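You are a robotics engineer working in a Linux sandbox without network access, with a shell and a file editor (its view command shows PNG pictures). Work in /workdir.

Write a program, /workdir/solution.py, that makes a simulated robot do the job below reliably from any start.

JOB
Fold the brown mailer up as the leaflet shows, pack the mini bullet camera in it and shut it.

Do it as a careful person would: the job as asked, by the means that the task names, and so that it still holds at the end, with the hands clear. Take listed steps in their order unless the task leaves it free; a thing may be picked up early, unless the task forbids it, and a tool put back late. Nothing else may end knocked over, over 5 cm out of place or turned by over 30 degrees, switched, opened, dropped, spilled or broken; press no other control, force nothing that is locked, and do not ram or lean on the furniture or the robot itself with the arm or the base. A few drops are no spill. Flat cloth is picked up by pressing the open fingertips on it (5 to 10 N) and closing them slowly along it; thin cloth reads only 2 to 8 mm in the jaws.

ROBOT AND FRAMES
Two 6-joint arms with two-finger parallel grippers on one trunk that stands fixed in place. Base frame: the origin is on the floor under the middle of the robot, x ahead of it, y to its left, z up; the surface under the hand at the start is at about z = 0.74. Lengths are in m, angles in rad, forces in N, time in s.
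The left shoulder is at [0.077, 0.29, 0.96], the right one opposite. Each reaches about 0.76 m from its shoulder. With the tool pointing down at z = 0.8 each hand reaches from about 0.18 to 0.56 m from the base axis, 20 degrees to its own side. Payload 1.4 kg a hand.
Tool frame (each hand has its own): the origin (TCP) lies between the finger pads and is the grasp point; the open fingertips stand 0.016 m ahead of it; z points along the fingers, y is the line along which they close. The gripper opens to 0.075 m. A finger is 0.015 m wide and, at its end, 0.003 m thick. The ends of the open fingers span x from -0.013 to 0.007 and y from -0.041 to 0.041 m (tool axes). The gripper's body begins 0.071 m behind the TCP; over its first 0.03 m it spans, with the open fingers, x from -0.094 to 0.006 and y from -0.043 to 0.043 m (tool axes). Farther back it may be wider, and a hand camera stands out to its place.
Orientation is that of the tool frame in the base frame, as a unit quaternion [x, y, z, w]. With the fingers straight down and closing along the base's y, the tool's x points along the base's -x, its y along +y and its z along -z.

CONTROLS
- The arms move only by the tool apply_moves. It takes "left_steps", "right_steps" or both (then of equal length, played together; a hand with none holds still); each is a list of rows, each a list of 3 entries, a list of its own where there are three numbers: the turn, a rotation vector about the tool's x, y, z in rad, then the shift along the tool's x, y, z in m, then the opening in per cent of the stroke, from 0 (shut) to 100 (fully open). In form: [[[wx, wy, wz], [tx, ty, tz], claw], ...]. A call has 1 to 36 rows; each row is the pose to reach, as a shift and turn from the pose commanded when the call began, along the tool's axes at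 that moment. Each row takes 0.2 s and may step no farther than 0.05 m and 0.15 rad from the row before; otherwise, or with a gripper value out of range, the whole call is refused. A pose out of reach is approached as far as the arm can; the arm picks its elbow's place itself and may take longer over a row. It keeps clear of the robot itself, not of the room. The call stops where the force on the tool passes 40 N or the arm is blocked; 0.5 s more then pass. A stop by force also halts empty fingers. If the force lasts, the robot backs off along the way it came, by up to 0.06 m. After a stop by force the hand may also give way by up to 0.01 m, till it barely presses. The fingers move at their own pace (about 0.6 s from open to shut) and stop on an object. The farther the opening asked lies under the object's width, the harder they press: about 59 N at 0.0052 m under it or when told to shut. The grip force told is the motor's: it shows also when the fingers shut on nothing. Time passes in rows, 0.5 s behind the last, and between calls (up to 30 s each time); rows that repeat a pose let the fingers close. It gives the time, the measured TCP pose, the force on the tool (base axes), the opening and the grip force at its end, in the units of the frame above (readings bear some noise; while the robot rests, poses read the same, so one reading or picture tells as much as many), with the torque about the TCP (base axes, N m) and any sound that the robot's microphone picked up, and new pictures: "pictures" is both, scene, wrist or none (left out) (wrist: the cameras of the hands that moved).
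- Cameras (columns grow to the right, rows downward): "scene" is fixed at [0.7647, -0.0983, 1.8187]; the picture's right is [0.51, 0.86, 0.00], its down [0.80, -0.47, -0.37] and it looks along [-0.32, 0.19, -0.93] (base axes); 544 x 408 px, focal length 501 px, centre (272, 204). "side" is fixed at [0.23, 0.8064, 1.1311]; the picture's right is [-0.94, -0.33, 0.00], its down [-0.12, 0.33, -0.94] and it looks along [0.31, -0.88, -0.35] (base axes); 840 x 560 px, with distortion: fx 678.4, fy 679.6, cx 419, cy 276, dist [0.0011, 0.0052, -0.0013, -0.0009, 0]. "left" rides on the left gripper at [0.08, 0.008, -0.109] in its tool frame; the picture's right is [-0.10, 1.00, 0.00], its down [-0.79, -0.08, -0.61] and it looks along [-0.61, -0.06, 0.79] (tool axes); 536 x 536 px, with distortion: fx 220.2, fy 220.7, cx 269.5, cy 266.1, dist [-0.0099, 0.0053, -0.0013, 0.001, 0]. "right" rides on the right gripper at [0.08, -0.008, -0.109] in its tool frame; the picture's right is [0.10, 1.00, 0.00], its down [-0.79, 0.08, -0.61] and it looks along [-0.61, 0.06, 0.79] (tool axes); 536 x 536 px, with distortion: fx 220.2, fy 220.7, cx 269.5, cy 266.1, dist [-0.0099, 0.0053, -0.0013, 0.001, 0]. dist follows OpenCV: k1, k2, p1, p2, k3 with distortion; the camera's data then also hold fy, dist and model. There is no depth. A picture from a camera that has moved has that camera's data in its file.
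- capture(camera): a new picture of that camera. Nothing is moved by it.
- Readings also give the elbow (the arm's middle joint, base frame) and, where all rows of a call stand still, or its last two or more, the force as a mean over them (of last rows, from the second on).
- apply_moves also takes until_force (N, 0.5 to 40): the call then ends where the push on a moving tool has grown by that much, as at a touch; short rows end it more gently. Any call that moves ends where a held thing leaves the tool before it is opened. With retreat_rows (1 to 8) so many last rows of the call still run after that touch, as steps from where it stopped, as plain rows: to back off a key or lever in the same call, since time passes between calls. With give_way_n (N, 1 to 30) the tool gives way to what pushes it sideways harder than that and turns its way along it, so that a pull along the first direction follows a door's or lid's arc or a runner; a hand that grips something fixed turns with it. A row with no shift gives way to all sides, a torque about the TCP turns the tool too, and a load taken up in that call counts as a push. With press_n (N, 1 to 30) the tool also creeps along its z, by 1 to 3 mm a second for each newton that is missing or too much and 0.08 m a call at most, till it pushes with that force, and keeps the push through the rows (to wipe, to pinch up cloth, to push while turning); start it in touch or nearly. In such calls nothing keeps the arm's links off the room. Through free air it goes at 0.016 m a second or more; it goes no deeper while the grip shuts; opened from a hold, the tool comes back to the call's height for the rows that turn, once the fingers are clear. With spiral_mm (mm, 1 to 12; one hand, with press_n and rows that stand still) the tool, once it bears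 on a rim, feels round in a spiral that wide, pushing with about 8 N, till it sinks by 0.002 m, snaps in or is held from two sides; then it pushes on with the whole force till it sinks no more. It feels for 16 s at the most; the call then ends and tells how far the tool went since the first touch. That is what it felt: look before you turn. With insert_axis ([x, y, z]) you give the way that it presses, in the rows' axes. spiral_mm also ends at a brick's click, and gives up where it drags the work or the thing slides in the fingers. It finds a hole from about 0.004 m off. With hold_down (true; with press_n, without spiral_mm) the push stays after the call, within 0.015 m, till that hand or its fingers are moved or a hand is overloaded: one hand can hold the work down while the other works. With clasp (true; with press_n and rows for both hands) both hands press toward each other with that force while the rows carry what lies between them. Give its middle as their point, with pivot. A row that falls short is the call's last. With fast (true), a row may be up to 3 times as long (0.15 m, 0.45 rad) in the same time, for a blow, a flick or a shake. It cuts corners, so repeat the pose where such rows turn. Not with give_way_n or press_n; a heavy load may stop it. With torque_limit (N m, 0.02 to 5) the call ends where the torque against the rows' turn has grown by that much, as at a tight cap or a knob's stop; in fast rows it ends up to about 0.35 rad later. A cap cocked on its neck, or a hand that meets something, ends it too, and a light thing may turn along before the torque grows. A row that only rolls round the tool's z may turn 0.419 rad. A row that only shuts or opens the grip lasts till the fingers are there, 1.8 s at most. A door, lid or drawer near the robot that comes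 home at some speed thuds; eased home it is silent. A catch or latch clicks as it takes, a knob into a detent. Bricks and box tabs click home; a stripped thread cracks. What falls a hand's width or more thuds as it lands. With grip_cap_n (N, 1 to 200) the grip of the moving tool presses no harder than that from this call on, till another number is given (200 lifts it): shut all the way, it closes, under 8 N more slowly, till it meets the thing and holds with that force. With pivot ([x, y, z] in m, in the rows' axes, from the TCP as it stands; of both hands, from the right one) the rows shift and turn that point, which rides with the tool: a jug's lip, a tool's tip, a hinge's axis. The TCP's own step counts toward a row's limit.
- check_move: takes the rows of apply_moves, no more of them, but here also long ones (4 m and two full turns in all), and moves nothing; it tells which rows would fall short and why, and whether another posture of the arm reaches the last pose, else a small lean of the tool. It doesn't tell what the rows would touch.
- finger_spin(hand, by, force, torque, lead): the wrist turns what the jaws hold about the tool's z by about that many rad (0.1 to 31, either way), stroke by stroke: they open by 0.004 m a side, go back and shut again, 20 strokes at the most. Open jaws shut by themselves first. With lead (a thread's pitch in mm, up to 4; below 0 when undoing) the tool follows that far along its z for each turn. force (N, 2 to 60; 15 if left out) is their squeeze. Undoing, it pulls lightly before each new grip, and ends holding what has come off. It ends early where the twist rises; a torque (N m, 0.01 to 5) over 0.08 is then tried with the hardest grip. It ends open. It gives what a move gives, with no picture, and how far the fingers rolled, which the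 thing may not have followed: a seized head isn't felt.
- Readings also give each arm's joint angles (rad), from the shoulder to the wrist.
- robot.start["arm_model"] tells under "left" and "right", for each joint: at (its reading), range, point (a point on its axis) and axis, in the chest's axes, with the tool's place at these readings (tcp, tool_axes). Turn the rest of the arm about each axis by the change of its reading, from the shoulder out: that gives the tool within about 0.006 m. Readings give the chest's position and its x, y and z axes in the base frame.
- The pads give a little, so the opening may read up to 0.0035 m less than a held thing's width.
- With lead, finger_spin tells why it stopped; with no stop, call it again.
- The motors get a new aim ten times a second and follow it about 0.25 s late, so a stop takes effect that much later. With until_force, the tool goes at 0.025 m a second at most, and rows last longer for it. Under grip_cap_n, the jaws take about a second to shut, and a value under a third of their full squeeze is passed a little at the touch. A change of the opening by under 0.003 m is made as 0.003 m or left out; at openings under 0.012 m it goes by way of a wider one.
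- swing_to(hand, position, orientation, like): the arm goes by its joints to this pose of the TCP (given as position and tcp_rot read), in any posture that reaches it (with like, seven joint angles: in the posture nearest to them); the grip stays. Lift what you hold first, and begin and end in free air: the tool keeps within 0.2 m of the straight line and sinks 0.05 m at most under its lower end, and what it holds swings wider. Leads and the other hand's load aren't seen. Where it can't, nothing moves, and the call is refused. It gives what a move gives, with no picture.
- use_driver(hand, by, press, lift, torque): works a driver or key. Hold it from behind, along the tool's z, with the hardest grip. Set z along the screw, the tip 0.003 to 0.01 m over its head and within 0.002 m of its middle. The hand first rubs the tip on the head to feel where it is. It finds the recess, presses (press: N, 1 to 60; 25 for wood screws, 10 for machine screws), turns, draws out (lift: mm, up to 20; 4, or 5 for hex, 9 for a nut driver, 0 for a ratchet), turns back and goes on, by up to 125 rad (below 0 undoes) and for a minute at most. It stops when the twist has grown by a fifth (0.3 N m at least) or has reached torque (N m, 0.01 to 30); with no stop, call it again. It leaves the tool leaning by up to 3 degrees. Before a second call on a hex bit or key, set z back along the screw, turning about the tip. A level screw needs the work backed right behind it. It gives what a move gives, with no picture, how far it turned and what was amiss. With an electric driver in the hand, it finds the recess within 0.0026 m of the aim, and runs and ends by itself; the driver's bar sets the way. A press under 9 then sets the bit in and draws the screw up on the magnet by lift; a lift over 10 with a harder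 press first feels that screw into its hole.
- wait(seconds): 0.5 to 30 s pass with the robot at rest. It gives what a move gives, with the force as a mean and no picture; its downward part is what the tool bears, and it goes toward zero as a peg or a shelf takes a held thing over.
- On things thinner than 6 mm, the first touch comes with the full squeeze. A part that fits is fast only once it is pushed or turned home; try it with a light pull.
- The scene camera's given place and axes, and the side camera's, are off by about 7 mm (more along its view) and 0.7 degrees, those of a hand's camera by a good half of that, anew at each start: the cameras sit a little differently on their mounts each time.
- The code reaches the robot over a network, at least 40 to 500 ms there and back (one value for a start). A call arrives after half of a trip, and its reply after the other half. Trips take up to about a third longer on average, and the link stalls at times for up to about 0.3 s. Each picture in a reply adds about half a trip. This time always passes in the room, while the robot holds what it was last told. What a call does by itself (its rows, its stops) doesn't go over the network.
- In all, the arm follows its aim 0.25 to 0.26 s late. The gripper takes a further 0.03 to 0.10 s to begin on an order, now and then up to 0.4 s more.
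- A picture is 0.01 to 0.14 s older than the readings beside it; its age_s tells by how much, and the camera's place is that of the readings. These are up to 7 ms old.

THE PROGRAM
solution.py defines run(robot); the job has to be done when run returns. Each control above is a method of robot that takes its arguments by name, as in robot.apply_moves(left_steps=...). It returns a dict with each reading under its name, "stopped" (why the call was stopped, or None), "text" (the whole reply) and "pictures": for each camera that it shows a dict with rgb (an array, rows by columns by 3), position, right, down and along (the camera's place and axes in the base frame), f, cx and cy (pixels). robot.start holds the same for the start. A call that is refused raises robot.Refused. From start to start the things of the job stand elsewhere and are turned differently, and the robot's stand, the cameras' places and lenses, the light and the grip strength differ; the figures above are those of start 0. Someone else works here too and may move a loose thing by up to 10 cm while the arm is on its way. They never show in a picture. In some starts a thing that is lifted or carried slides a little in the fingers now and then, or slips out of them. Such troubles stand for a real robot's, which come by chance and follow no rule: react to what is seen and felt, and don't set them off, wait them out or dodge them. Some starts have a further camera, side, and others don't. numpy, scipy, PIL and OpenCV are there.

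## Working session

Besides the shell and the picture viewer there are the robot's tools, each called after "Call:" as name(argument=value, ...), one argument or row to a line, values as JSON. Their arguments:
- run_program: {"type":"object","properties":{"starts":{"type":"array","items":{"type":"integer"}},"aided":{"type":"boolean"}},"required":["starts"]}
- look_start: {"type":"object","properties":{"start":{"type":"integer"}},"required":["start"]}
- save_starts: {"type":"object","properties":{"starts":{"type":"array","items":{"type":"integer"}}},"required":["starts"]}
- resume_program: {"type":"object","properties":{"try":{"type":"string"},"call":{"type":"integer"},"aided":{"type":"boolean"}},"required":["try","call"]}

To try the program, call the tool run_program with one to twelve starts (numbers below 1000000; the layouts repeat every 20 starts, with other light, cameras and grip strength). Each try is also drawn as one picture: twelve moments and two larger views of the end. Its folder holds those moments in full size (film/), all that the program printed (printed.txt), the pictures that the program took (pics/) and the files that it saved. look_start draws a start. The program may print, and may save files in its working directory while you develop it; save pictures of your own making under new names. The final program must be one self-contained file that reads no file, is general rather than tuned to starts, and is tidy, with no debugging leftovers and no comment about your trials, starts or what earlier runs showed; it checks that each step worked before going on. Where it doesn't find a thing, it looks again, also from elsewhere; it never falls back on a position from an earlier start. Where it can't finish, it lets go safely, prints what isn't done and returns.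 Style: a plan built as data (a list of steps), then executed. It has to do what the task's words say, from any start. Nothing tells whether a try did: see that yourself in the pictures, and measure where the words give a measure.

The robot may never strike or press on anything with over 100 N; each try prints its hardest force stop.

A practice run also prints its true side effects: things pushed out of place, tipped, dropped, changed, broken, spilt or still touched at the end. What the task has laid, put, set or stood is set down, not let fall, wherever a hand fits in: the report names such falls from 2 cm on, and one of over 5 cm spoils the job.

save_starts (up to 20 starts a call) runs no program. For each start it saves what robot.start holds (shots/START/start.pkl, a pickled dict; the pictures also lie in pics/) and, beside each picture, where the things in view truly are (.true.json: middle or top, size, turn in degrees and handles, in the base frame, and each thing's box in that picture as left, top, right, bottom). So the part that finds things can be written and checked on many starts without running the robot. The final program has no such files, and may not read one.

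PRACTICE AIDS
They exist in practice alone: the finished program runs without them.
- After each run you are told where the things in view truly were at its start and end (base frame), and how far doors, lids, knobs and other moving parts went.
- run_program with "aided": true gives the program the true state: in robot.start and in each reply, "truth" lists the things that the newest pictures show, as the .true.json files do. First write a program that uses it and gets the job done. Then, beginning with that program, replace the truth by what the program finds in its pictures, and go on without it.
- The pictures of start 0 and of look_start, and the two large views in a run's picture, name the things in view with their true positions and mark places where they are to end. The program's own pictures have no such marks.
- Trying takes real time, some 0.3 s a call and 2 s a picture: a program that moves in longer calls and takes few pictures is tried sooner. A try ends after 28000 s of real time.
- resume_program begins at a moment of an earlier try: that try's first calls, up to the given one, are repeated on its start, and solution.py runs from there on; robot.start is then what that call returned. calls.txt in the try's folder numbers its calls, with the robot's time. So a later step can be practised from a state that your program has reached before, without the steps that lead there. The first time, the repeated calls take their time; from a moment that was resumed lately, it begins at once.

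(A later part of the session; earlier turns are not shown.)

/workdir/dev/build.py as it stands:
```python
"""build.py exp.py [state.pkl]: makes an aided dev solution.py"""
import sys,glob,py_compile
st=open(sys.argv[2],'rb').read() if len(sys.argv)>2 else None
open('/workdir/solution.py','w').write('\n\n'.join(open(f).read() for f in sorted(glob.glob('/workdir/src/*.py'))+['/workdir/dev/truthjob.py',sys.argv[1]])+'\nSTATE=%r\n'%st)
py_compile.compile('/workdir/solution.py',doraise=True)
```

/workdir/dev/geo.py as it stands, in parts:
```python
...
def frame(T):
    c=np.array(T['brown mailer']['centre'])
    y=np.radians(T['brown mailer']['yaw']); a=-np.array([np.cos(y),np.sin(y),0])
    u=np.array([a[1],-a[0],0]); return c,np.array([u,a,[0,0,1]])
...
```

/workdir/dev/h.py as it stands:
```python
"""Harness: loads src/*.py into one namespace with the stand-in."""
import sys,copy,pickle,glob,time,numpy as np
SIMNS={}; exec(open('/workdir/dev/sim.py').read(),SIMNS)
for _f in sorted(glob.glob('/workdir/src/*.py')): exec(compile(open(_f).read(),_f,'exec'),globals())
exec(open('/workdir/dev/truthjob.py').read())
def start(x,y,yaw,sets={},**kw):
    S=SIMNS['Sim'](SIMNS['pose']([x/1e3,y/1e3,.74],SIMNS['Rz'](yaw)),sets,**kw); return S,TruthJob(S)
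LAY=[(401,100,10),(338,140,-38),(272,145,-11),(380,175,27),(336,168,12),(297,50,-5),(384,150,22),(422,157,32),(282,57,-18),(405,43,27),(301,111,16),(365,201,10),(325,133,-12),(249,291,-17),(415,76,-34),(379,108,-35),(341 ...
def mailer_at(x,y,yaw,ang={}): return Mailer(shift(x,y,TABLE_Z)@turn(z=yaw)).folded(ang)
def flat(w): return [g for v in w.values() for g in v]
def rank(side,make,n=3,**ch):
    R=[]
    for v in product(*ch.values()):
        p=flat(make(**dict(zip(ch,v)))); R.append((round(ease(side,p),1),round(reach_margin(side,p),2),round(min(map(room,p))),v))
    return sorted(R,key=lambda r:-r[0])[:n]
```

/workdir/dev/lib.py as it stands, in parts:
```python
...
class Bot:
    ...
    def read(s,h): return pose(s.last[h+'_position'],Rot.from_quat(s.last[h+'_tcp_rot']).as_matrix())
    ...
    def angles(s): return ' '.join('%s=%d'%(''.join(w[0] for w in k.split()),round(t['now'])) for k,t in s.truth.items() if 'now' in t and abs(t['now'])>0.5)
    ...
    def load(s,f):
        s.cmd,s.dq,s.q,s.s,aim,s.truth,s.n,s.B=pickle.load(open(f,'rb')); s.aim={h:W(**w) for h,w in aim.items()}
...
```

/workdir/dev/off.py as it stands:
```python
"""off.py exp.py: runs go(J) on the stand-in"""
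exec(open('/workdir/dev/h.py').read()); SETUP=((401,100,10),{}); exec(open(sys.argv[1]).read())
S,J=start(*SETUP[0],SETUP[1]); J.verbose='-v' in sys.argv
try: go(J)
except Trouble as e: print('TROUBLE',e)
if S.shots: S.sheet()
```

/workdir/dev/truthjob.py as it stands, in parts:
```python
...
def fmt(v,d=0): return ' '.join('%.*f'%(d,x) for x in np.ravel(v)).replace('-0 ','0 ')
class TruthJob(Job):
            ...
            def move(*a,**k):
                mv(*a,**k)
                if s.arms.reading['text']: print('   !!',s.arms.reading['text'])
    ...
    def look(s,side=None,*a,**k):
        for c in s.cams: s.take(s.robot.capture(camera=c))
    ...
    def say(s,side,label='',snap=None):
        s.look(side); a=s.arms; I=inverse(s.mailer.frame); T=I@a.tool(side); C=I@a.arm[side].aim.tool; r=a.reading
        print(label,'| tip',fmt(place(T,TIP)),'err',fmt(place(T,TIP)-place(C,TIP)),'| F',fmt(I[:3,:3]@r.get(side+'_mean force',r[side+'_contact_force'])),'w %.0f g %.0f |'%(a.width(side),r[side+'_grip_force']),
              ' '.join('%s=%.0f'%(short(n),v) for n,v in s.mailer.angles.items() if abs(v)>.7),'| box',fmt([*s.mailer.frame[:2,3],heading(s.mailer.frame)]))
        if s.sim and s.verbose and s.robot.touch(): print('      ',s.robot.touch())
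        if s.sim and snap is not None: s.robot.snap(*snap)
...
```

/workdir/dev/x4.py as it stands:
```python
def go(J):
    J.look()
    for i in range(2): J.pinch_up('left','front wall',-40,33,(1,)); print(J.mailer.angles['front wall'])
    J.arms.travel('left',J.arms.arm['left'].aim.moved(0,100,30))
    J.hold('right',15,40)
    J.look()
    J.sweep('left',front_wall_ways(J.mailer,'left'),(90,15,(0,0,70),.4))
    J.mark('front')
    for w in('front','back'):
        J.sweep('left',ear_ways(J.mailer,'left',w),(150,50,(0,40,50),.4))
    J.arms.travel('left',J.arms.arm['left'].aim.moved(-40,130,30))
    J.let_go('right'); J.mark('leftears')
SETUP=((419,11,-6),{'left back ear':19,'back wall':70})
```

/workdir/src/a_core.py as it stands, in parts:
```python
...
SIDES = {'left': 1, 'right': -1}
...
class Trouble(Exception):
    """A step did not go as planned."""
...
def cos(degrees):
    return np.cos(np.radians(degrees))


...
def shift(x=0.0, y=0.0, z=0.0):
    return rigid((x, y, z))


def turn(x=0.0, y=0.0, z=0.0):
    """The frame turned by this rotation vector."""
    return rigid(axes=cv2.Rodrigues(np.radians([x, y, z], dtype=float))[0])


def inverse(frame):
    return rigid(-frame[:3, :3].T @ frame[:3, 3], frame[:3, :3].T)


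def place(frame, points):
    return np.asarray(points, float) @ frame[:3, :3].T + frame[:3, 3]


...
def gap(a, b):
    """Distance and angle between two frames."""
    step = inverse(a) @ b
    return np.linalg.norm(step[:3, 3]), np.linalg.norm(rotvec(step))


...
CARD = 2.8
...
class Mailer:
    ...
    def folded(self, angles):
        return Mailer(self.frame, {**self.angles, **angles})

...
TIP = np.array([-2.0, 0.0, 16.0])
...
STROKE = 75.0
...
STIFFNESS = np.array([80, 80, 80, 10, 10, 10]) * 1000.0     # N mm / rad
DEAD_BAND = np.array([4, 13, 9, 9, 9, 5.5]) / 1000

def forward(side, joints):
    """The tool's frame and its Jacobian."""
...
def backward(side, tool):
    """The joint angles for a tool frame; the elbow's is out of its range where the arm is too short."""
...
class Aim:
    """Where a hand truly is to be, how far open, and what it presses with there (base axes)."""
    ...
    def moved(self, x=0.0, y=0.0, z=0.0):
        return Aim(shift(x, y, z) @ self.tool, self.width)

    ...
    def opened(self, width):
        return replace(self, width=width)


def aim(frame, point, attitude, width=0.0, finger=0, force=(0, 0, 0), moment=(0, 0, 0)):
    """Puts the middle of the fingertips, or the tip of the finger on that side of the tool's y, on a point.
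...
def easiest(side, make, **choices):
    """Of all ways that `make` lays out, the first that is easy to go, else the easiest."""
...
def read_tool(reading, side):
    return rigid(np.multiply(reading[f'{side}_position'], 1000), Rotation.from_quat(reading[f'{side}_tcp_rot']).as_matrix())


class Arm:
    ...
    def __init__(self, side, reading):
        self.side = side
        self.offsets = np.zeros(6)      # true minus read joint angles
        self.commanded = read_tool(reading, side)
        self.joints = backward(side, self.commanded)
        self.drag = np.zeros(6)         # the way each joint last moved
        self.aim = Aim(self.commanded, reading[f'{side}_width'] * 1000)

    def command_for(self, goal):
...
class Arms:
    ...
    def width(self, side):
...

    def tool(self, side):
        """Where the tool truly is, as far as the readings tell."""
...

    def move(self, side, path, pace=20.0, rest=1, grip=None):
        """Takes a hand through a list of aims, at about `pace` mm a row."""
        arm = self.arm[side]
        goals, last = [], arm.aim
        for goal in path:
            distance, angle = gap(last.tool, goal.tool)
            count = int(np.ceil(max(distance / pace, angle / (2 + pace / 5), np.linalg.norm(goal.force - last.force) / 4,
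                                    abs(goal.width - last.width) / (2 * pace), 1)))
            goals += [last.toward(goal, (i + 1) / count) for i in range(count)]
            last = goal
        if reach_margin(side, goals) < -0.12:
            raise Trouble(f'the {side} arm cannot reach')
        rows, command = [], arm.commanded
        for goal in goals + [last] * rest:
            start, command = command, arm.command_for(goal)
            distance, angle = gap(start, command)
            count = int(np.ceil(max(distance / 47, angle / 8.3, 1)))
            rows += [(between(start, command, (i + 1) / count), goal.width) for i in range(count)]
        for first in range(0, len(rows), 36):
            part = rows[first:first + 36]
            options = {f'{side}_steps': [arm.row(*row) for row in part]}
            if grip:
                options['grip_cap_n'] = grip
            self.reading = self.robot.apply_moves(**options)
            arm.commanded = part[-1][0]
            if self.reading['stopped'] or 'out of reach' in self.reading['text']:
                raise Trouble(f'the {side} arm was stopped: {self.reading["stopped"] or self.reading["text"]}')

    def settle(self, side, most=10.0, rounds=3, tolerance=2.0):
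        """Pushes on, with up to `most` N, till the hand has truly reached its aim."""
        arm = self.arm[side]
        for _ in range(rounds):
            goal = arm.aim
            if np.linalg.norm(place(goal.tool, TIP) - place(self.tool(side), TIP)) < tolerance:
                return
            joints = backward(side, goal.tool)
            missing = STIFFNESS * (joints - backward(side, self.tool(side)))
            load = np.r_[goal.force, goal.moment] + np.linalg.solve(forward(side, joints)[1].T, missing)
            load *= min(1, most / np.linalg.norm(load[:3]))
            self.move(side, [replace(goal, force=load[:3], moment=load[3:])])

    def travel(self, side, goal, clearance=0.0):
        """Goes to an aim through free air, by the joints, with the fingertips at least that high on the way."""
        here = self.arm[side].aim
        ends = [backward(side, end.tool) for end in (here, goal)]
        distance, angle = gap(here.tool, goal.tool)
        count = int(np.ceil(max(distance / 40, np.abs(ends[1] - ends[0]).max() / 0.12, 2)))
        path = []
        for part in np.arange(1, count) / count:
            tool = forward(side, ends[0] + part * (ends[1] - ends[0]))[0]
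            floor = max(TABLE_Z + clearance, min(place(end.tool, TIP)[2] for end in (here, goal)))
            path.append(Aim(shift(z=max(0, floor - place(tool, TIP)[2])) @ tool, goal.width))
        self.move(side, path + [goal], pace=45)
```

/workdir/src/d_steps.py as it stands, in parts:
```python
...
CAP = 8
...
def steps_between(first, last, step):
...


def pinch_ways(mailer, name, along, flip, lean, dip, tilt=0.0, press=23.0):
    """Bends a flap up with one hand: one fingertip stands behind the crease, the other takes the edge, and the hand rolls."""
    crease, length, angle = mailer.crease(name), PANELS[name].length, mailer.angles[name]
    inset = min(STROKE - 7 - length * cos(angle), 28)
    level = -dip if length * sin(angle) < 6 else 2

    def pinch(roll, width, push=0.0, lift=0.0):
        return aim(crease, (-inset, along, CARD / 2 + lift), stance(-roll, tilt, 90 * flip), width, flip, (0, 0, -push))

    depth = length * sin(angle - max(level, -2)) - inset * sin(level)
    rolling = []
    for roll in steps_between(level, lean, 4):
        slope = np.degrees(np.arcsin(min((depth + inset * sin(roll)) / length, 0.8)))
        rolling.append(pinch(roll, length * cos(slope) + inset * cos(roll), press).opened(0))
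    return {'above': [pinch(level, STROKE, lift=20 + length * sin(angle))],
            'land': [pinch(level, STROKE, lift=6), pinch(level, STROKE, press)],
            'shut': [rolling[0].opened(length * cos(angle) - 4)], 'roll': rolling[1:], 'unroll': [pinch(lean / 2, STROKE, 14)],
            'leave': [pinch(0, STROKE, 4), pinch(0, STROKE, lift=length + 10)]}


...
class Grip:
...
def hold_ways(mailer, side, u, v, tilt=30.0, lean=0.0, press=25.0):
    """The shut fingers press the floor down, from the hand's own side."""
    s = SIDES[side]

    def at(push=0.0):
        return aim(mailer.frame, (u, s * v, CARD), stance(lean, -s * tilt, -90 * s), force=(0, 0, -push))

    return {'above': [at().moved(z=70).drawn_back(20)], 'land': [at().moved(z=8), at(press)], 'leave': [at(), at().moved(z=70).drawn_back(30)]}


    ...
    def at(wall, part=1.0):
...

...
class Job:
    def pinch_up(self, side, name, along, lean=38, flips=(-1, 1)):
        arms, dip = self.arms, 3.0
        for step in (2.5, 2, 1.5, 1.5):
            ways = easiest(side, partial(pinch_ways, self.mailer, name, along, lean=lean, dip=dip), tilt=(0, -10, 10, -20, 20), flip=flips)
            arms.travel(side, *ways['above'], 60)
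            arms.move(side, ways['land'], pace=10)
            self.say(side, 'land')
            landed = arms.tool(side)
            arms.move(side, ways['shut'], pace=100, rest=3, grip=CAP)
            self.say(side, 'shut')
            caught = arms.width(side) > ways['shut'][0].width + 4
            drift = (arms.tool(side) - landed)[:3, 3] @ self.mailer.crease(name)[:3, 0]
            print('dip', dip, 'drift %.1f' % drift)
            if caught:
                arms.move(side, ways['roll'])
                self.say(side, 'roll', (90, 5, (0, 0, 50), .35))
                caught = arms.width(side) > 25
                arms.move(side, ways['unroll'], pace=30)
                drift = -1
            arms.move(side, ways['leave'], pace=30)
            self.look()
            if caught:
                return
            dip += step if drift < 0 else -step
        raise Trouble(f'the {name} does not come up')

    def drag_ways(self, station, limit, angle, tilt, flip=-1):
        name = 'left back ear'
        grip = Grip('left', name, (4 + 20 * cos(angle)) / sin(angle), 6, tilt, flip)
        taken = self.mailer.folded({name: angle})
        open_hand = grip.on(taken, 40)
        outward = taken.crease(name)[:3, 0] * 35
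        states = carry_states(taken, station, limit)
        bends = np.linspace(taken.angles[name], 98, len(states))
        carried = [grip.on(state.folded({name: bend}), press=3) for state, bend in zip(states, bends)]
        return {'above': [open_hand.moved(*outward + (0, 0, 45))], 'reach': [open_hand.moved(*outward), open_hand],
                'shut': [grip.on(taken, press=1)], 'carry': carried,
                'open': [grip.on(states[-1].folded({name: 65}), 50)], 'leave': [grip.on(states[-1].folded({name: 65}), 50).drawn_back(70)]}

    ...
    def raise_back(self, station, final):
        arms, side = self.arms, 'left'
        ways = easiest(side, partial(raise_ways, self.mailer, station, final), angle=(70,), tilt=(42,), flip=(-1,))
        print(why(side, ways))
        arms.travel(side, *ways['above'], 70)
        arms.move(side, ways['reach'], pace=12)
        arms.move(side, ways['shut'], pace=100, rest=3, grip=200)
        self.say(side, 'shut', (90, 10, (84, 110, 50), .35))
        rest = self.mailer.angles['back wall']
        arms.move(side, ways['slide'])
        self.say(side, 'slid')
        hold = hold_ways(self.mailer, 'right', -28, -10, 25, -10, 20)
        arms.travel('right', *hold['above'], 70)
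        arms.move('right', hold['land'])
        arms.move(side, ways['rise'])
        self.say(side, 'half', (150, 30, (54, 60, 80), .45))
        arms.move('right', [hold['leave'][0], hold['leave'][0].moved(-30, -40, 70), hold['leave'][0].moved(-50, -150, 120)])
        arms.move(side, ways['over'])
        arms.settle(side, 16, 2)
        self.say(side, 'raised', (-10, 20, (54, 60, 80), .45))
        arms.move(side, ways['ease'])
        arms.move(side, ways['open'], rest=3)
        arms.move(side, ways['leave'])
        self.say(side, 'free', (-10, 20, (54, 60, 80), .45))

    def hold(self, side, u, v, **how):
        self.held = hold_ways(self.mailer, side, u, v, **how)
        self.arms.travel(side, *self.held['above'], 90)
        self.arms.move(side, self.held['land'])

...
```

View /workdir/dev/m.png

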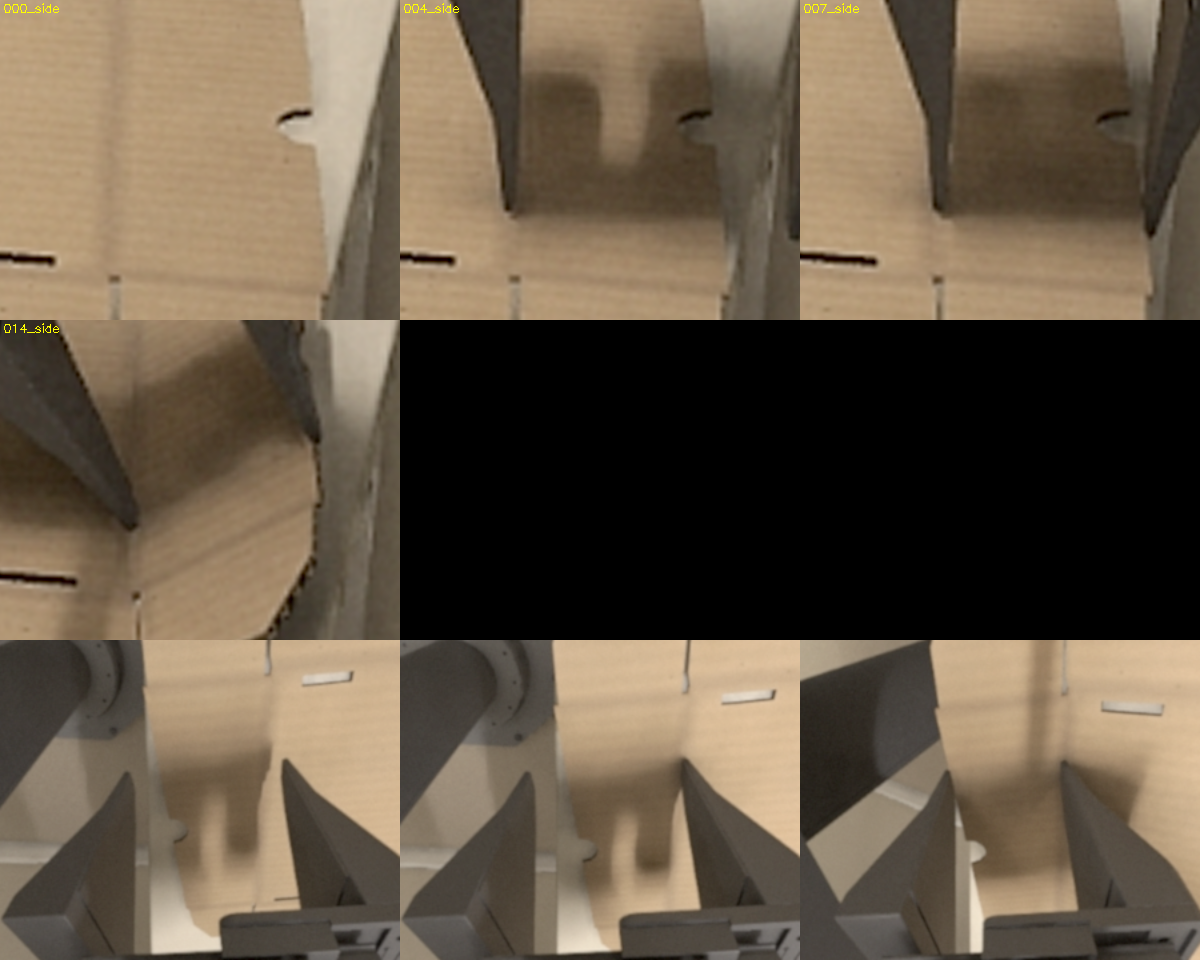

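```bash
cd /workdir; python - <<'E'
s=open('/workdir/src/d_steps.py').read()
s=s.replace("def pinch(roll, width, push=0.0, lift=0.0):","def pinch(roll, width, push=0.0, lift=-3.0):")
s=s.replace("'land': [pinch(level, STROKE, lift=6), pinch(level, STROKE, press)]","'land': [pinch(level, STROKE, lift=8), pinch(level, STROKE), pinch(level, STROKE, 1), pinch(level, STROKE, press)]")
s=s.replace("'land': [at().moved(z=8), at(press)]","'land': [at().moved(z=10), at(), at(1), at(press)]").replace("(u, s * v, CARD), stance","(u, s * v, 0), stance")
open('/workdir/src/d_steps.py','w').write(s)
E
cat > dev/x6.py <<'E'
def go(J):
    J.look(); a=J.arms; J.say0=J.say
    for dip,cap in((3,10),(5,10),(3,13),(4,8)):
        w=pinch_ways(J.mailer.folded({'front wall':0}),'front wall',-40,1,17,dip,10)
        a.travel('left',*w['above'],60); a.move('left',w['land'],pace=10)
        def p(l):
            J.look(); I=inverse(J.mailer.frame); T=I@a.tool('left'); W=a.width('left'); r=a.reading
            print(' ',l,'A',fmt(place(T,TIP+(0,W/2,0)),1),'B',fmt(place(T,TIP-(0,W/2,0)),1),'w %.1f g %.0f F'%(W,r['left_grip_force']),fmt(r['left_contact_force']),'fw %.0f x %.0f'%(J.mailer.angles['front wall'],J.mailer.frame[0,3]))
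        print(dip,cap); p('land')
        a.move('left',[w['shut'][0].opened(0)],pace=100,rest=3,grip=cap); p('shut')
        for g in w['roll']:
            if a.width('left')<50: break
            a.move('left',[g],rest=0); p('roll')
        a.move('left',w['unroll']+w['leave'],pace=30); J.look()
SETUP=((419,11,-6),{'left back ear':19,'back wall':70})
E
python dev/off.py dev/x6.py | head -9; python dev/build.py dev/x6.py runs/028_start0/state_back.pkl
```

```text
3 10
  land A -45.3 41.1 4.1 B -119.9 40.6 1.4 w 74.7 g 0 F 2 3 30 fw 0 x 419
  shut A -45.5 41.1 4.0 B -112.0 41.3 1.3 w 66.6 g 10 F -6 4 28 fw 0 x 418
  roll A -45.4 41.1 3.9 B -111.9 41.3 5.3 w 66.5 g 10 F -7 3 28 fw 4 x 418
  roll A -45.4 41.1 4.1 B -111.4 41.3 10.0 w 66.3 g 10 F -8 3 27 fw 9 x 418
  roll A -45.3 41.1 4.3 B -110.5 41.3 14.7 w 66.0 g 10 F -8 3 27 fw 14 x 418
  roll A -45.2 41.1 4.5 B -109.2 41.3 19.3 w 65.7 g 10 F -8 4 27 fw 18 x 418
  roll A -45.1 41.1 4.7 B -107.5 41.3 23.8 w 65.3 g 10 F -9 4 26 fw 23 x 418
5 10
```

Call:
resume_program(
  try="028_start0",
  call=45,
  aided=true,
)

```text
start 0: the program ran to its end; ended at 130 s after 73 calls; force stops 0; side effects: none; picture: runs/030_start0/film.png
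truly, at the start (base frame, m): brown mailer middle [0.401, 0.1, 0.741], turned -80.0 degrees; mini bullet camera middle [0.537, -0.235, 0.761], turned 145.0 degrees; brown mailer inside top [0.405, 0.101, 0.743], turned -80.0 degrees; brown mailer front wall middle [0.319, 0.086, 0.741], turned to 0.0 degrees (shut 90.0, open 0.0); brown mailer left front ear middle [0.301, 0.199, 0.741], turned to -0.0 degrees (shut 90.0, open 0.0); brown mailer left outer wall middle [0.38, 0.221, 0.741], turned to -0.0 degrees (shut 90.0, open 0.0); brown mailer right front ear middle [0.339, -0.025, 0.741], turned to -0.0 degrees (shut 90.0, open 0.0); brown mailer left wall top middle [0.375, 0.253, 0.741], turned to 0.0 degrees (shut 90.0, open 0.0); brown mailer back wall middle [0.483, 0.114, 0.741], turned to -0.0 degrees (shut 90.0, open 0.0); brown mailer left inner wall middle [0.369, 0.284, 0.741], turned to 0.0 degrees (shut 90.0, open 0.0); brown mailer right outer wall middle [0.421, -0.02, 0.741], turned to -0.0 degrees (shut 90.0, open 0.0); brown mailer left back ear middle [0.462, 0.226, 0.741], turned to 0.0 degrees (shut 90.0, open 0.0); brown mailer right wall top middle [0.427, -0.052, 0.741], turned to 0.0 degrees (shut 90.0, open 0.0); brown mailer right back ear middle [0.5, 0.002, 0.741], turned to 0.0 degrees (shut 90.0, open 0.0); brown mailer right inner wall middle [0.432, -0.084, 0.741], turned to 0.0 degrees (shut 90.0, open 0.0); brown mailer lid middle [0.563, 0.128, 0.741], turned to -0.0 degrees (shut 90.0, open 0.0)
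truly, at the end (base frame, m): brown mailer middle [0.405, 0.013, 0.741], turned -95.0 degrees; mini bullet camera middle [0.537, -0.235, 0.761], turned 145.0 degrees; brown mailer inside top [0.409, 0.013, 0.743], turned -95.0 degrees; brown mailer front wall middle [0.323, 0.021, 0.746], turned to 8.1 degrees (shut 90.0, open 0.0); brown mailer left front ear middle [0.335, 0.134, 0.746], turned to 1.2 degrees (shut 90.0, open 0.0); brown mailer left outer wall middle [0.417, 0.135, 0.742], turned to 0.4 degrees (shut 90.0, open 0.0); brown mailer right front ear middle [0.313, -0.092, 0.745], turned to 0.2 degrees (shut 90.0, open 0.0); brown mailer left wall top middle [0.42, 0.168, 0.742], turned to 0.9 degrees (shut 90.0, open 0.0); brown mailer back wall middle [0.471, 0.007, 0.768], turned to 66.4 degrees (shut 90.0, open 0.0); brown mailer left back ear middle [0.473, 0.12, 0.77], turned to 20.3 degrees (shut 90.0, open 0.0); brown mailer left inner wall middle [0.423, 0.199, 0.743], turned to -0.0 degrees (shut 90.0, open 0.0); brown mailer right wall top middle [0.391, -0.141, 0.742], turned to 0.2 degrees (shut 90.0, open 0.0); brown mailer lid middle [0.504, 0.004, 0.842], turned to -1.0 degrees (shut 90.0, open 0.0); brown mailer right outer wall middle [0.394, -0.109, 0.742], turned to 0.4 degrees (shut 90.0, open 0.0); brown mailer right inner wall middle [0.388, -0.172, 0.742], turned to 0.2 degrees (shut 90.0, open 0.0); brown mailer left lid wing middle [0.516, 0.106, 0.842], turned to -7.9 degrees (shut 90.0, open 0.0)
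truly, parts that move: brown mailer front wall turns from 90 (shut) to 0 (open) degrees: 0 at the start, 0 to 26 on the way, 8.1 at the end; brown mailer left front ear turns from 90 (shut) to 0 (open) degrees: -0 at the start, -0 to 1.3 on the way, 1.2 at the end; brown mailer left outer wall turns from 90 (shut) to 0 (open) degrees: -0 at the start, -0 to 0.8 on the way, 0.4 at the end; brown mailer right front ear turns from 90 (shut) to 0 (open) degrees: -0 at the start, -0 to 0.2 on the way, 0.2 at the end; brown mailer left wall top turns from 90 (shut) to 0 (open) degrees: 0 at the start, 0 to 0.9 on the way, 0.9 at the end; brown mailer back wall turns from 90 (shut) to 0 (open) degrees: -0 at the start, -0 to 69.1 on the way, 66.4 at the end; brown mailer left inner wall turns from 90 (shut) to 0 (open) degrees: 0 at the start, 0 to 0 on the way, -0 at the end; brown mailer right outer wall turns from 90 (shut) to 0 (open) degrees: -0 at the start, -0 to 0.6 on the way, 0.4 at the end
3 10
  land A -54.2 43.5 -3.8 B -128.7 43.1 -4.6 w 74.5 g 0 F 4 0 25 fw 0 x 418
  shut A -53.7 43.4 -2.6 B -113.3 43.2 -3.6 w 59.6 g 8 F -2 1 25 fw 0 x 416
  roll A -51.8 42.3 -1.4 B -111.3 42.1 0.5 w 59.6 g 8 F -2 0 22 fw 3 x 416
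  roll A -51.3 41.6 -1.4 B -110.5 41.4 4.5 w 59.4 g 7 F -3 0 24 fw 7 x 416
  roll A -51.8 40.7 -0.9 B -108.1 40.5 8.6 w 57.1 g 11 F -2 -1 23 fw 11 x 416
  roll A -51.4 40.2 -0.7 B -107.0 40.1 12.4 w 57.1 g 10 F -4 0 23 fw 15 x 416
  roll A -50.6 40.0 -0.4 B -104.9 39.9 16.6 w 56.9 g 8 F -1 -2 24 fw 19 x 416
5 10
  land A -53.5 44.7 -2.0 B -127.4 44.6 -5.4 w 74.0 g 0 F 5 -2 26 fw 4 x 416
  shut A -57.6 45.4 -2.8 B -116.1 46.2 -3.7 w 58.5 g 5 F 1 -2 27 fw 3 x 411
  roll A -56.9 44.9 -2.2 B -111.4 45.6 -1.3 w 54.5 g 22 F -3 1 25 fw 3 x 411
  roll A -56.0 44.3 -1.2 B -110.3 45.0 3.0 w 54.5 g 12 F -2 -1 24 fw 6 x 411
  roll A -54.8 43.4 -1.0 B -108.8 44.0 6.4 w 54.5 g 12 F -3 0 24 fw 10 x 411
  roll A -54.0 43.0 -0.5 B -107.4 43.7 10.1 w 54.5 g 12 F -3 0 24 fw 13 x 411
  roll A -53.8 42.6 -0.2 B -106.1 43.2 14.0 w 54.2 g 10 F -3 -1 24 fw 17 x 411
  roll A -53.3 42.2 0.0 B -104.7 42.9 17.0 w 54.2 g 9 F -1 -1 25 fw 20 x 411
3 13
  land A -54.0 45.5 -4.4 B -128.3 45.0 -5.3 w 74.3 g 0 F 5 1 26 fw 4 x 411
  shut A -54.6 44.7 -2.6 B -114.4 44.5 -3.5 w 59.8 g 5 F 0 0 26 fw 5 x 408
  roll A -52.0 44.3 -1.9 B -110.8 44.1 0.2 w 58.9 g 12 F -3 0 27 fw 8 x 408
  roll A -50.8 43.3 -1.1 B -109.4 43.3 5.0 w 58.9 g 11 F -3 0 24 fw 11 x 408
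  roll A -50.1 42.7 -0.8 B -107.9 42.6 9.3 w 58.7 g 10 F -3 0 24 fw 15 x 408
  roll A -49.3 42.4 -0.7 B -106.1 42.3 13.2 w 58.5 g 9 F -3 0 23 fw 19 x 408
  roll A -48.8 42.1 -0.5 B -104.3 42.0 17.1 w 58.3 g 9 F -5 0 24 fw 24 x 408
4 8
  land A -52.2 44.3 -1.6 B -126.5 44.0 -3.9 w 74.3 g 0 F 5 -1 27 fw 7 x 408
  shut A -55.4 46.0 -2.7 B -118.6 46.7 -3.6 w 63.2 g 5 F 1 0 24 fw 7 x 406
  roll A -54.7 44.5 -2.4 B -110.9 46.0 -1.5 w 56.2 g 12 F -3 1 25 fw 8 x 405
  roll A -53.5 43.5 -1.4 B -109.3 44.9 2.8 w 56.0 g 11 F -4 -1 25 fw 12 x 405
  roll A -53.0 43.2 -1.1 B -108.4 44.8 6.5 w 56.0 g 10 F -2 0 24 fw 16 x 405
  roll A -52.1 42.2 -0.8 B -106.8 43.7 10.0 w 55.8 g 10 F -3 0 24 fw 19 x 405
  roll A -51.6 42.0 -0.6 B -105.5 43.4 12.9 w 55.6 g 10 F -3 0 22 fw 22 x 405
  roll A -51.2 41.8 -0.5 B -104.2 43.3 16.3 w 55.6 g 9 F -4 0 24 fw 26 x 405
```

```bash
cd /workdir; cat > dev/lg.py <<'E'
exec(open('/workdir/dev/h.py').read())
np.set_printoptions(suppress=True,precision=1,linewidth=200)
L=pickle.load(open(glob.glob('/workdir/runs/%s_*/log.pkl'%sys.argv[1])[0],'rb')); h='left'
X=[];Y=[]
prev=None
for i,e in enumerate(L):
    if e['k']!='apply_moves' or h+'_steps' not in e['a']: continue
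    w,t,c=e['a'][h+'_steps'][-1]; cmd=e['arm'][h]['cmd']@shift(*np.multiply(t,1000))@turn(*np.degrees(w)); o=e['o']
    qc=backward(h,cmd); q=np.delete(o[h+'_joint angles'],2); qb=backward(h,read_tool(o,h)); A=Aim(**e['arm'][h]['aim']); qa=backward(h,A.tool)-e['arm'][h]['off']
    F=np.r_[o.get(h+'_mean force',o[h+'_contact_force']),np.multiply(o[h+'_ft_torque'],1000)]; tau=-forward(h,qb)[1].T@F
    X.append(qc-qb);Y.append(tau)
    if len(X)<6: print(e['n'],'cmd-read',(qc-qb)*1e3,'tau/K',tau/STIFFNESS*1e3,'aim-read',(qa-qb)*1e3,'tip',place(A.tool,TIP)-place(forward(h,qb+e['arm'][h]['off'])[0],TIP))
X=np.array(X);Y=np.array(Y)
for j in range(6): p=np.polyfit(X[:,j],Y[:,j],1); print(j,p/1e3,np.std(Y[:,j]-np.polyval(p,X[:,j])).round())
print(L[2]['o']['text']); print(np.array([r[0]+r[1] for r in L[2]['a']['left_steps']])*1e3)
E
python dev/lg.py 030
```

```text
47 cmd-read [-0.3 21.5 -8.2  1.4 13.2  2.1] tau/K [ 1.   5.6  3.9  1.9 -2.7  4.8] aim-read [ -4.3   8.5 -17.2  10.4   4.2  -3.4] tip [ 3.8 -0.1  0.5]
48 cmd-read [  6.3 120.8  68.4  63.2 -51.1  19.1] tau/K [  9.3 105.7  63.7  -6.9 -36.   11.8] aim-read [  2.3  -1.7  -5.2 -27.6  20.4  -6.5] tip [ 9.5 -4.5  2. ]
50 cmd-read [ -2.1 117.1  61.5  64.1 -60.3   9.7] tau/K [ -3.5 110.4  57.7  17.1 -60.3   6.9] aim-read [  1.9  -5.4   6.3 -38.5   9.7  -3.4] tip [ 7.2 -4.9  1.1]
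52 cmd-read [ -9.1 121.6  49.9  52.3 -73.6  -1.4] tau/K [ -5.  100.8  49.6 -10.  -65.    2.3] aim-read [ -5.1  -1.1  -3.4 -17.   -6.7  -7.7] tip [ 5.3 -3.6  0.9]
54 cmd-read [-13.2 117.3  52.8  16.2 -63.9 -10.5] tau/K [ -7.6 109.   50.  -54.8 -47.3 -17.3] aim-read [ -9.2  -5.5   1.8 -18.3 -14.3 -10.1] tip [ 4.9 -2.9  1.2]
0 [69.2  0. ] 236.0
1 [69.2  0.3] 480.0
2 [67.8  0.5] 521.0
3 [10.8 -0.5] 340.0
4 [7.5 0. ] 126.0
5 [ 9.1 -0. ] 60.0
t: 73.8
left_position: [0.3317, 0.0739, 0.7532]
left_tcp_rot: [0.748, 0.659, -0.064, 0.042]
left_contact_force: [3.9, -0.2, 25.3]
left_ft_torque: [0.12, 0.7, -0.08]
left_width: 0.0745
left_grip_force: 0.0
left_joint angles: [0.731, 0.644, 0.0, 1.923, 0.506, 1.433, -0.963]
left_elbow: [0.1932, 0.181, 1.1708]
right_position: [0.2732, -0.1267, 0.8809]
right_tcp_rot: [0.706, -0.671, -0.097, -0.204]
right_contact_force: [1.2, 1.6, 0.2]
right_ft_torque: [0.02, -0.02, -0.07]
right_width: 0.0
right_grip_force: 44.2
right_joint angles: [0.654, -0.161, 0.0, 2.396, 0.52, 1.319, -0.915]
right_elbow: [0.0419, -0.3141, 1.221]
left joints allow a turn about the tool's z of: [1.047, -3.142]
chest position: [-0.0002, -0.0001, 0.9599]
chest axes: [[1.0, 0.0, 0.0002], [0.0, 1.0, 0.0001], [-0.0002, -0.0001, 1.0]]
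[[  0.    0.    0.    0.9  -0.1   6. ]
 [  0.    0.   -0.    1.8  -0.3  12. ]
 [  0.    0.   -0.    2.6  -0.4  17.5]
 [  0.    0.   -0.    3.4  -0.5  23. ]
 [ 11.7   3.9  -2.2   5.   -3.6  24.9]
 [ 54.6  18.3 -10.5  11.  -15.   31.4]
 [ 97.4  32.8 -19.3  17.1 -26.5  37.4]
 [140.   47.4 -28.8  23.1 -38.1  42.7]
 [182.6  62.1 -38.7  29.1 -49.8  47.5]
 [225.   77.  -49.2  35.1 -61.6  51.7]
 [267.2  92.  -60.3  41.  -73.4  55.3]
 [267.2  92.  -60.3  41.  -73.4  55.3]]
```

```bash
cd /workdir; cat > dev/lg2.py <<'E'
exec(open('/workdir/dev/h.py').read())
L=pickle.load(open(glob.glob('/workdir/runs/%s_*/log.pkl'%sys.argv[1])[0],'rb'))
for e in L:
  for h in SIDES:
    if e['k']!='apply_moves' or h+'_steps' not in e['a']: continue
    w,t,c=e['a'][h+'_steps'][-1]; cmd=e['arm'][h]['cmd']@shift(*np.multiply(t,1000))@turn(*np.degrees(w)); o=e['o']; g=gap(cmd,read_tool(o,h))
    if g[0]>float(sys.argv[2]) or o['stopped']: print(e['n'],h,fmt(g),'rows',len(e['a'][h+'_steps']),o['stopped'])
E
python dev/lg2.py 029 60; grep -h -i "blocked" runs/*/printed.txt | cut -c1-200 | sort | uniq -c
```

```text
48 left 71 12 rows 9 None
50 left 67 12 rows 4 None
52 left 70 6 rows 11 None
58 left 77 13 rows 9 None
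60 left 67 11 rows 4 None
62 left 64 5 rows 12 None
68 left 80 14 rows 9 None
70 left 66 10 rows 4 None
75 left 74 12 rows 9 None
77 left 66 10 rows 4 None
79 left 63 5 rows 12 None
      1 TROUBLE the left arm was stopped: stopped in row 11 (left hand): the arm was blocked; the commanded pose is now the measured one
```

```bash
cd /workdir; python - <<'E'
s=open('/workdir/src/a_core.py').read()
a=s.index("    def settle"); b=s.index("    def travel")
s=s[:a]+'''    def settle(self, side, most=10.0, rounds=3, tolerance=2.0):
        """Pushes on, with up to `most` N, till the hand has truly reached its aim."""
        arm = self.arm[side]
        for _ in range(rounds):
            goal = arm.aim
            if np.linalg.norm(place(goal.tool, TIP) - place(self.tool(side), TIP)) < tolerance:
                return
            joints = backward(side, goal.tool)
            missing = joints - backward(side, self.tool(side))
            loaded = missing * arm.drag > 0
            arm.drag = np.where(np.abs(missing) > 0.002, np.sign(missing), arm.drag)
            load = np.r_[goal.force, goal.moment] + np.linalg.solve(forward(side, joints)[1].T, STIFFNESS * missing * loaded)
            load *= most / max(most, np.linalg.norm(load[:3]))
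            self.move(side, [replace(goal, force=load[:3], moment=load[3:])])

    def press(self, side, goal):
        """Sets the fingertips down at an aim, and only then builds up its force. Tells how much higher they met something."""
        free = Aim(goal.tool, goal.width)
        self.move(side, [free.moved(z=9)], pace=15, rest=0)
        self.settle(side, 3, 1)
        self.move(side, [free.moved(z=-6)], pace=5)
        higher = np.clip((self.tool(side) - goal.tool)[2, 3] - SAG, -10, 6)
        self.move(side, [replace(goal, tool=shift(z=higher) @ goal.tool)])
        return higher

'''+s[b:]
s=s.replace("""            if self.reading['stopped'] or 'out of reach' in self.reading['text']:
                raise Trouble(f'the {side} arm was stopped: {self.reading["stopped"] or self.reading["text"]}')""","""            if self.reading['stopped'] or 'out of reach' in self.reading['text']:
                arm.rest_at(self.reading)
                raise Trouble(f'the {side} arm was stopped: {self.reading["stopped"] or [l for l in self.reading["text"].splitlines() if "reach" in l]}')""")
s=s.replace('''        self.commanded = read_tool(reading, side)
        self.joints = backward(side, self.commanded)
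        self.drag = np.zeros(6)         # the way each joint last moved
        self.aim = Aim(self.commanded, reading[f'{side}_width'] * 1000)
''','''        self.rest_at(reading)

    def rest_at(self, reading):
        self.commanded = read_tool(reading, self.side)
        self.joints = backward(self.side, self.commanded)
        self.drag = np.zeros(6)         # the way each joint last moved
        self.aim = Aim(forward(self.side, self.joints + self.offsets)[0], reading[f'{self.side}_width'] * 1000)
''')
s=s.replace("DEAD_BAND =","SAG = 3.0                           # how far the readings sink under a firm press\nDEAD_BAND =",1)
open('/workdir/src/a_core.py','w').write(s)
s=open('/workdir/src/d_steps.py').read()
s=s.replace("def pinch(roll, width, push=0.0, lift=-3.0):","def pinch(roll, width, push=0.0, lift=0.0):")
s=s.replace("[pinch(level, STROKE, lift=8), pinch(level, STROKE), pinch(level, STROKE, 1), pinch(level, STROKE, press)]","[pinch(level, STROKE, press)]")
s=s.replace("[at().moved(z=10), at(), at(1), at(press)]","[at(press)]").replace("(u, s * v, 0), stance","(u, s * v, CARD), stance")
s=s.replace("for roll in steps_between(level, lean, 4):","for roll in [*np.arange(level, 4, 0.8), *steps_between(4, lean, 3)]:")
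s=s.replace("inset * cos(roll), press).opened(0))","inset * cos(roll), press - max(roll, 0) / 6).opened(0))")
s=s.replace("'shut': [rolling[0].opened(length * cos(angle) - 4)]","'shut': rolling[:1]").replace("CAP = 8","CAP = 10")
a=s.index("    def pinch_up"); b=s.index("    def drag_ways")
s=s[:a]+'''    def pinch_up(self, side, name, along, lean=38, flips=(-1, 1)):
        arms = self.arms
        for dip in (4, 6.5, 2.5):
            ways = easiest(side, partial(pinch_ways, self.mailer, name, along, lean=lean, dip=dip), tilt=(0, -10, 10, -20, 20), flip=flips)
            arms.travel(side, *ways['above'], 60)
            higher = arms.press(side, *ways['land'])
            ways = {key: [replace(goal, tool=shift(z=higher) @ goal.tool) for goal in way] for key, way in ways.items()}
            self.say(side, 'land %.1f' % higher)
            arms.move(side, ways['shut'], pace=100, rest=3, grip=CAP)
            caught = arms.width(side) > 30
            self.say(side, 'shut')
            if caught:
                arms.move(side, ways['roll'])
                self.say(side, 'roll', (90, 5, (0, 0, 50), .35))
                caught = arms.width(side) > 25
                arms.move(side, ways['unroll'], pace=30)
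            arms.move(side, ways['leave'], pace=30)
            self.look()
            if caught:
                return
        raise Trouble(f'the {name} does not come up')

'''+s[b:]
s=s.replace("arms.move('right', hold['land'])","arms.press('right', *hold['land'])").replace("self.arms.move(side, self.held['land'])","self.arms.press(side, *self.held['land'])")
open('/workdir/src/d_steps.py','w').write(s)
E
python dev/off.py dev/x4.py | cut -c1-150|head -12; python dev/build.py dev/x4.py runs/028_start0/state_back.pkl
```

```text
land 0.8 | tip -82 40 4 err 0 0 3 | F 1 3 22 w 75 g 0 | bw=69 lbe=19 | box 419 11 -6
shut | tip -82 40 3 err -5 0 2 | F -6 4 27 w 60 g 10 | bw=69 lbe=19 | box 418 11 -6
roll | tip -52 40 5 err 20 0 -16 | F -9 5 15 w -1 g 10 | fw=10 bw=69 lbe=19 | box 419 11 -6
land -1.7 | tip -81 40 5 err 0 0 3 | F 0 -1 22 w 75 g 0 | fw=11 bw=69 lbe=19 | box 419 11 -6
shut | tip -77 40 5 err 0 0 3 | F -7 3 26 w 68 g 10 | fw=11 bw=69 lbe=19 | box 419 11 -6
roll | tip -61 41 10 err 17 0 -9 | F -9 5 17 w 19 g 0 | fw=18 bw=69 lbe=19 | box 426 9 -6
land -1.8 | tip -78 40 5 err 1 0 3 | F 1 -1 22 w 75 g 0 | fw=17 bw=69 lbe=19 | box 426 10 -6
shut | tip -75 40 5 err 0 0 3 | F -7 3 26 w 69 g 10 | fw=18 bw=69 lbe=19 | box 426 10 -6
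roll | tip -78 40 20 err 1 0 2 | F -16 6 19 w 55 g 10 | fw=37 bw=69 lbe=19 | box 437 7 -7
17.889294535904625
land -0.5 | tip -79 40 7 err 0 0 3 | F -1 -1 22 w 75 g 0 | fw=18 bw=69 lbe=19 | box 437 7 -7
shut | tip -76 40 6 err 0 0 3 | F -7 2 26 w 68 g 10 | fw=19 bw=69 lbe=19 | box 437 7 -7
```

Call:
resume_program(
  try="028_start0",
  call=45,
  aided=true,
)

```text
start 0: the program ran to its end; ended at 182 s after 78 calls; force stops 0; side effects: none; picture: runs/031_start0/film.png
truly, at the start (base frame, m): brown mailer middle [0.401, 0.1, 0.741], turned -80.0 degrees; mini bullet camera middle [0.537, -0.235, 0.761], turned 145.0 degrees; brown mailer inside top [0.405, 0.101, 0.743], turned -80.0 degrees; brown mailer front wall middle [0.319, 0.086, 0.741], turned to 0.0 degrees (shut 90.0, open 0.0); brown mailer left front ear middle [0.301, 0.199, 0.741], turned to -0.0 degrees (shut 90.0, open 0.0); brown mailer left outer wall middle [0.38, 0.221, 0.741], turned to -0.0 degrees (shut 90.0, open 0.0); brown mailer right front ear middle [0.339, -0.025, 0.741], turned to -0.0 degrees (shut 90.0, open 0.0); brown mailer left wall top middle [0.375, 0.253, 0.741], turned to 0.0 degrees (shut 90.0, open 0.0); brown mailer back wall middle [0.483, 0.114, 0.741], turned to -0.0 degrees (shut 90.0, open 0.0); brown mailer left inner wall middle [0.369, 0.284, 0.741], turned to 0.0 degrees (shut 90.0, open 0.0); brown mailer right outer wall middle [0.421, -0.02, 0.741], turned to -0.0 degrees (shut 90.0, open 0.0); brown mailer left back ear middle [0.462, 0.226, 0.741], turned to 0.0 degrees (shut 90.0, open 0.0); brown mailer right wall top middle [0.427, -0.052, 0.741], turned to 0.0 degrees (shut 90.0, open 0.0); brown mailer right back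 ear middle [0.5, 0.002, 0.741], turned to 0.0 degrees (shut 90.0, open 0.0); brown mailer right inner wall middle [0.432, -0.084, 0.741], turned to 0.0 degrees (shut 90.0, open 0.0); brown mailer lid middle [0.563, 0.128, 0.741], turned to -0.0 degrees (shut 90.0, open 0.0)
truly, at the end (base frame, m): brown mailer middle [0.422, 0.011, 0.741], turned -102.0 degrees; mini bullet camera middle [0.537, -0.235, 0.761], turned 145.0 degrees; brown mailer inside top [0.426, 0.011, 0.743], turned -102.0 degrees; brown mailer right lid wing middle [0.518, -0.114, 0.831], turned to 0.2 degrees (shut 90.0, open 0.0); brown mailer left inner wall middle [0.46, 0.194, 0.742], turned to -0.0 degrees (shut 90.0, open 0.0); brown mailer right inner wall middle [0.385, -0.171, 0.742], turned to 0.2 degrees (shut 90.0, open 0.0); brown mailer right wall top middle [0.391, -0.14, 0.742], turned to 0.2 degrees (shut 90.0, open 0.0); brown mailer right back ear middle [0.468, -0.114, 0.764], turned to 0.2 degrees (shut 90.0, open 0.0); brown mailer left wall top middle [0.454, 0.163, 0.742], turned to 0.8 degrees (shut 90.0, open 0.0); brown mailer right outer wall middle [0.398, -0.109, 0.742], turned to 0.0 degrees (shut 90.0, open 0.0); brown mailer right front ear middle [0.33, -0.086, 0.763], turned to -1.3 degrees (shut 90.0, open 0.0); brown mailer left front ear middle [0.39, 0.108, 0.778], turned to 94.6 degrees (shut 90.0, open 0.0); brown mailer left outer wall middle [0.447, 0.131, 0.742], turned to 0.0 degrees (shut 90.0, open 0.0); brown mailer left back ear middle [0.491, 0.092, 0.778], turned to 83.6 degrees (shut 90.0, open 0.0); brown mailer lid middle [0.539, -0.013, 0.831], turned to -1.0 degrees (shut 90.0, open 0.0); brown mailer tuck flap middle [0.584, -0.022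, 0.893], turned to 0.1 degrees (shut 90.0, open 0.0)
truly, parts that move: brown mailer front wall turns from 90 (shut) to 0 (open) degrees: 0 at the start, 0 to 135 on the way, 53.6 at the end; brown mailer left front ear turns from 90 (shut) to 0 (open) degrees: -0 at the start, -1.3 to 172 on the way, 94.6 at the end; brown mailer left outer wall turns from 90 (shut) to 0 (open) degrees: -0 at the start, -0 to 0.8 on the way, 0 at the end; brown mailer right front ear turns from 90 (shut) to 0 (open) degrees: -0 at the start, -1.3 to 0.2 on the way, -1.3 at the end; brown mailer left wall top turns from 90 (shut) to 0 (open) degrees: 0 at the start, 0 to 0.9 on the way, 0.8 at the end; brown mailer back wall turns from 90 (shut) to 0 (open) degrees: -0 at the start, -0 to 69.1 on the way, 54.3 at the end; brown mailer left inner wall turns from 90 (shut) to 0 (open) degrees: 0 at the start, 0 to 0 on the way, -0 at the end; brown mailer right outer wall turns from 90 (shut) to 0 (open) degrees: -0 at the start, -0 to 0.4 on the way, 0 at the end
land -2.2 | tip -88 43 -2 err -7 3 -0 | F 4 -1 20 w 74 g 0 | bw=69 l=-1 lfe=1 lbe=20 low=1 lwt=1 llw=-8 | box 418 10 -7
shut | tip -86 43 -3 err -11 4 -1 | F 0 -1 25 w 55 g 9 | bw=68 l=-1 lfe=1 lbe=20 lwt=1 llw=-8 | box 416 11 -7
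roll | tip -55 38 1 err 8 -3 -17 | F -4 2 13 w 0 g 10 | fw=3 bw=59 l=-1 lfe=1 lbe=20 lwt=1 llw=-8 | box 410 11 -6
land -5.4 | tip -87 44 -1 err -6 4 1 | F -1 2 26 w 75 g 0 | fw=6 bw=58 l=-1 lfe=1 lbe=20 lwt=1 llw=-8 | box 413 11 -7
shut | tip -81 44 -1 err -4 4 0 | F -2 0 24 w 61 g 13 | fw=7 bw=58 l=-1 lfe=1 lbe=20 lwt=1 llw=-8 | box 412 11 -7
roll | tip -68 40 11 err 4 -1 -4 | F -3 2 16 w 40 g 0 | fw=9 bw=58 l=-1 lfe=1 lbe=20 lwt=1 llw=-8 | box 413 10 -7
8.8
land -5.3 | tip -86 44 0 err -6 4 1 | F -3 0 25 w 74 g 0 | fw=9 bw=58 l=-1 lfe=1 lbe=20 lwt=1 llw=-8 | box 413 10 -7
shut | tip -81 44 -1 err -5 4 0 | F -2 0 25 w 60 g 11 | fw=9 bw=58 l=-1 lfe=1 lbe=20 lwt=1 llw=-8 | box 412 10 -7
roll | tip -73 40 16 err -2 0 1 | F -4 0 18 w 53 g 11 | fw=39 bw=58 l=-1 lfe=1 lbe=20 lwt=1 llw=-8 | box 413 10 -7
13.2
reach | tip -112 49 2 err -5 1 -4 | F -1 -1 2 w 0 g 0 | fw=12 bw=58 l=-1 lfe=1 lbe=20 lwt=1 llw=-8 | box 414 10 -7
swept | tip -45 44 35 err -3 1 -2 | F -1 0 -0 w 0 g 0 | fw=105 bw=58 l=-1 lfe=-1 lbe=20 lwt=1 llw=-8 rfe=-1 | box 422 11 -12
free | tip -101 36 82 err -3 -1 -2 | F 0 0 -2 w 0 g 0 | fw=69 bw=58 l=-1 lfe=-1 lbe=20 lwt=1 llw=-8 rfe=-1 | box 422 11 -12
MARK front call 101
reach | tip -71 125 11 err -2 -1 -1 | F -1 0 1 w 0 g 0 | fw=69 bw=58 l=-1 lbe=20 lwt=1 llw=-8 rfe=-1 | box 422 11 -12
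swept | tip -41 59 23 err 1 0 -0 | F 1 -1 -0 w 0 g 0 | fw=52 bw=58 l=-1 lfe=150 lbe=20 lwt=1 llw=-8 rfe=-1 | box 422 11 -12
free | tip -38 151 77 err -2 -1 -2 | F 0 0 -3 w 0 g 0 | fw=54 bw=58 l=-1 lfe=95 lbe=20 lwt=1 llw=-8 rfe=-1 | box 422 11 -12
reach | tip 60 128 13 err -2 0 -2 | F 3 0 -2 w 0 g 0 | fw=54 bw=58 l=-1 lfe=95 lbe=26 lwt=1 llw=-8 rfe=-1 | box 422 11 -12
swept | tip 45 60 24 err -1 1 -1 | F 0 0 -0 w 0 g 0 | fw=54 bw=54 l=-1 lfe=95 lbe=144 lwt=1 llw=-8 rfe=-1 | box 422 11 -12
free | tip 8 146 75 err -1 -1 -3 | F 3 -1 -2 w 0 g 0 | fw=54 bw=54 l=-1 lfe=95 lbe=84 lwt=1 llw=-8 rfe=-1 | box 422 11 -12
MARK leftears call 123
```

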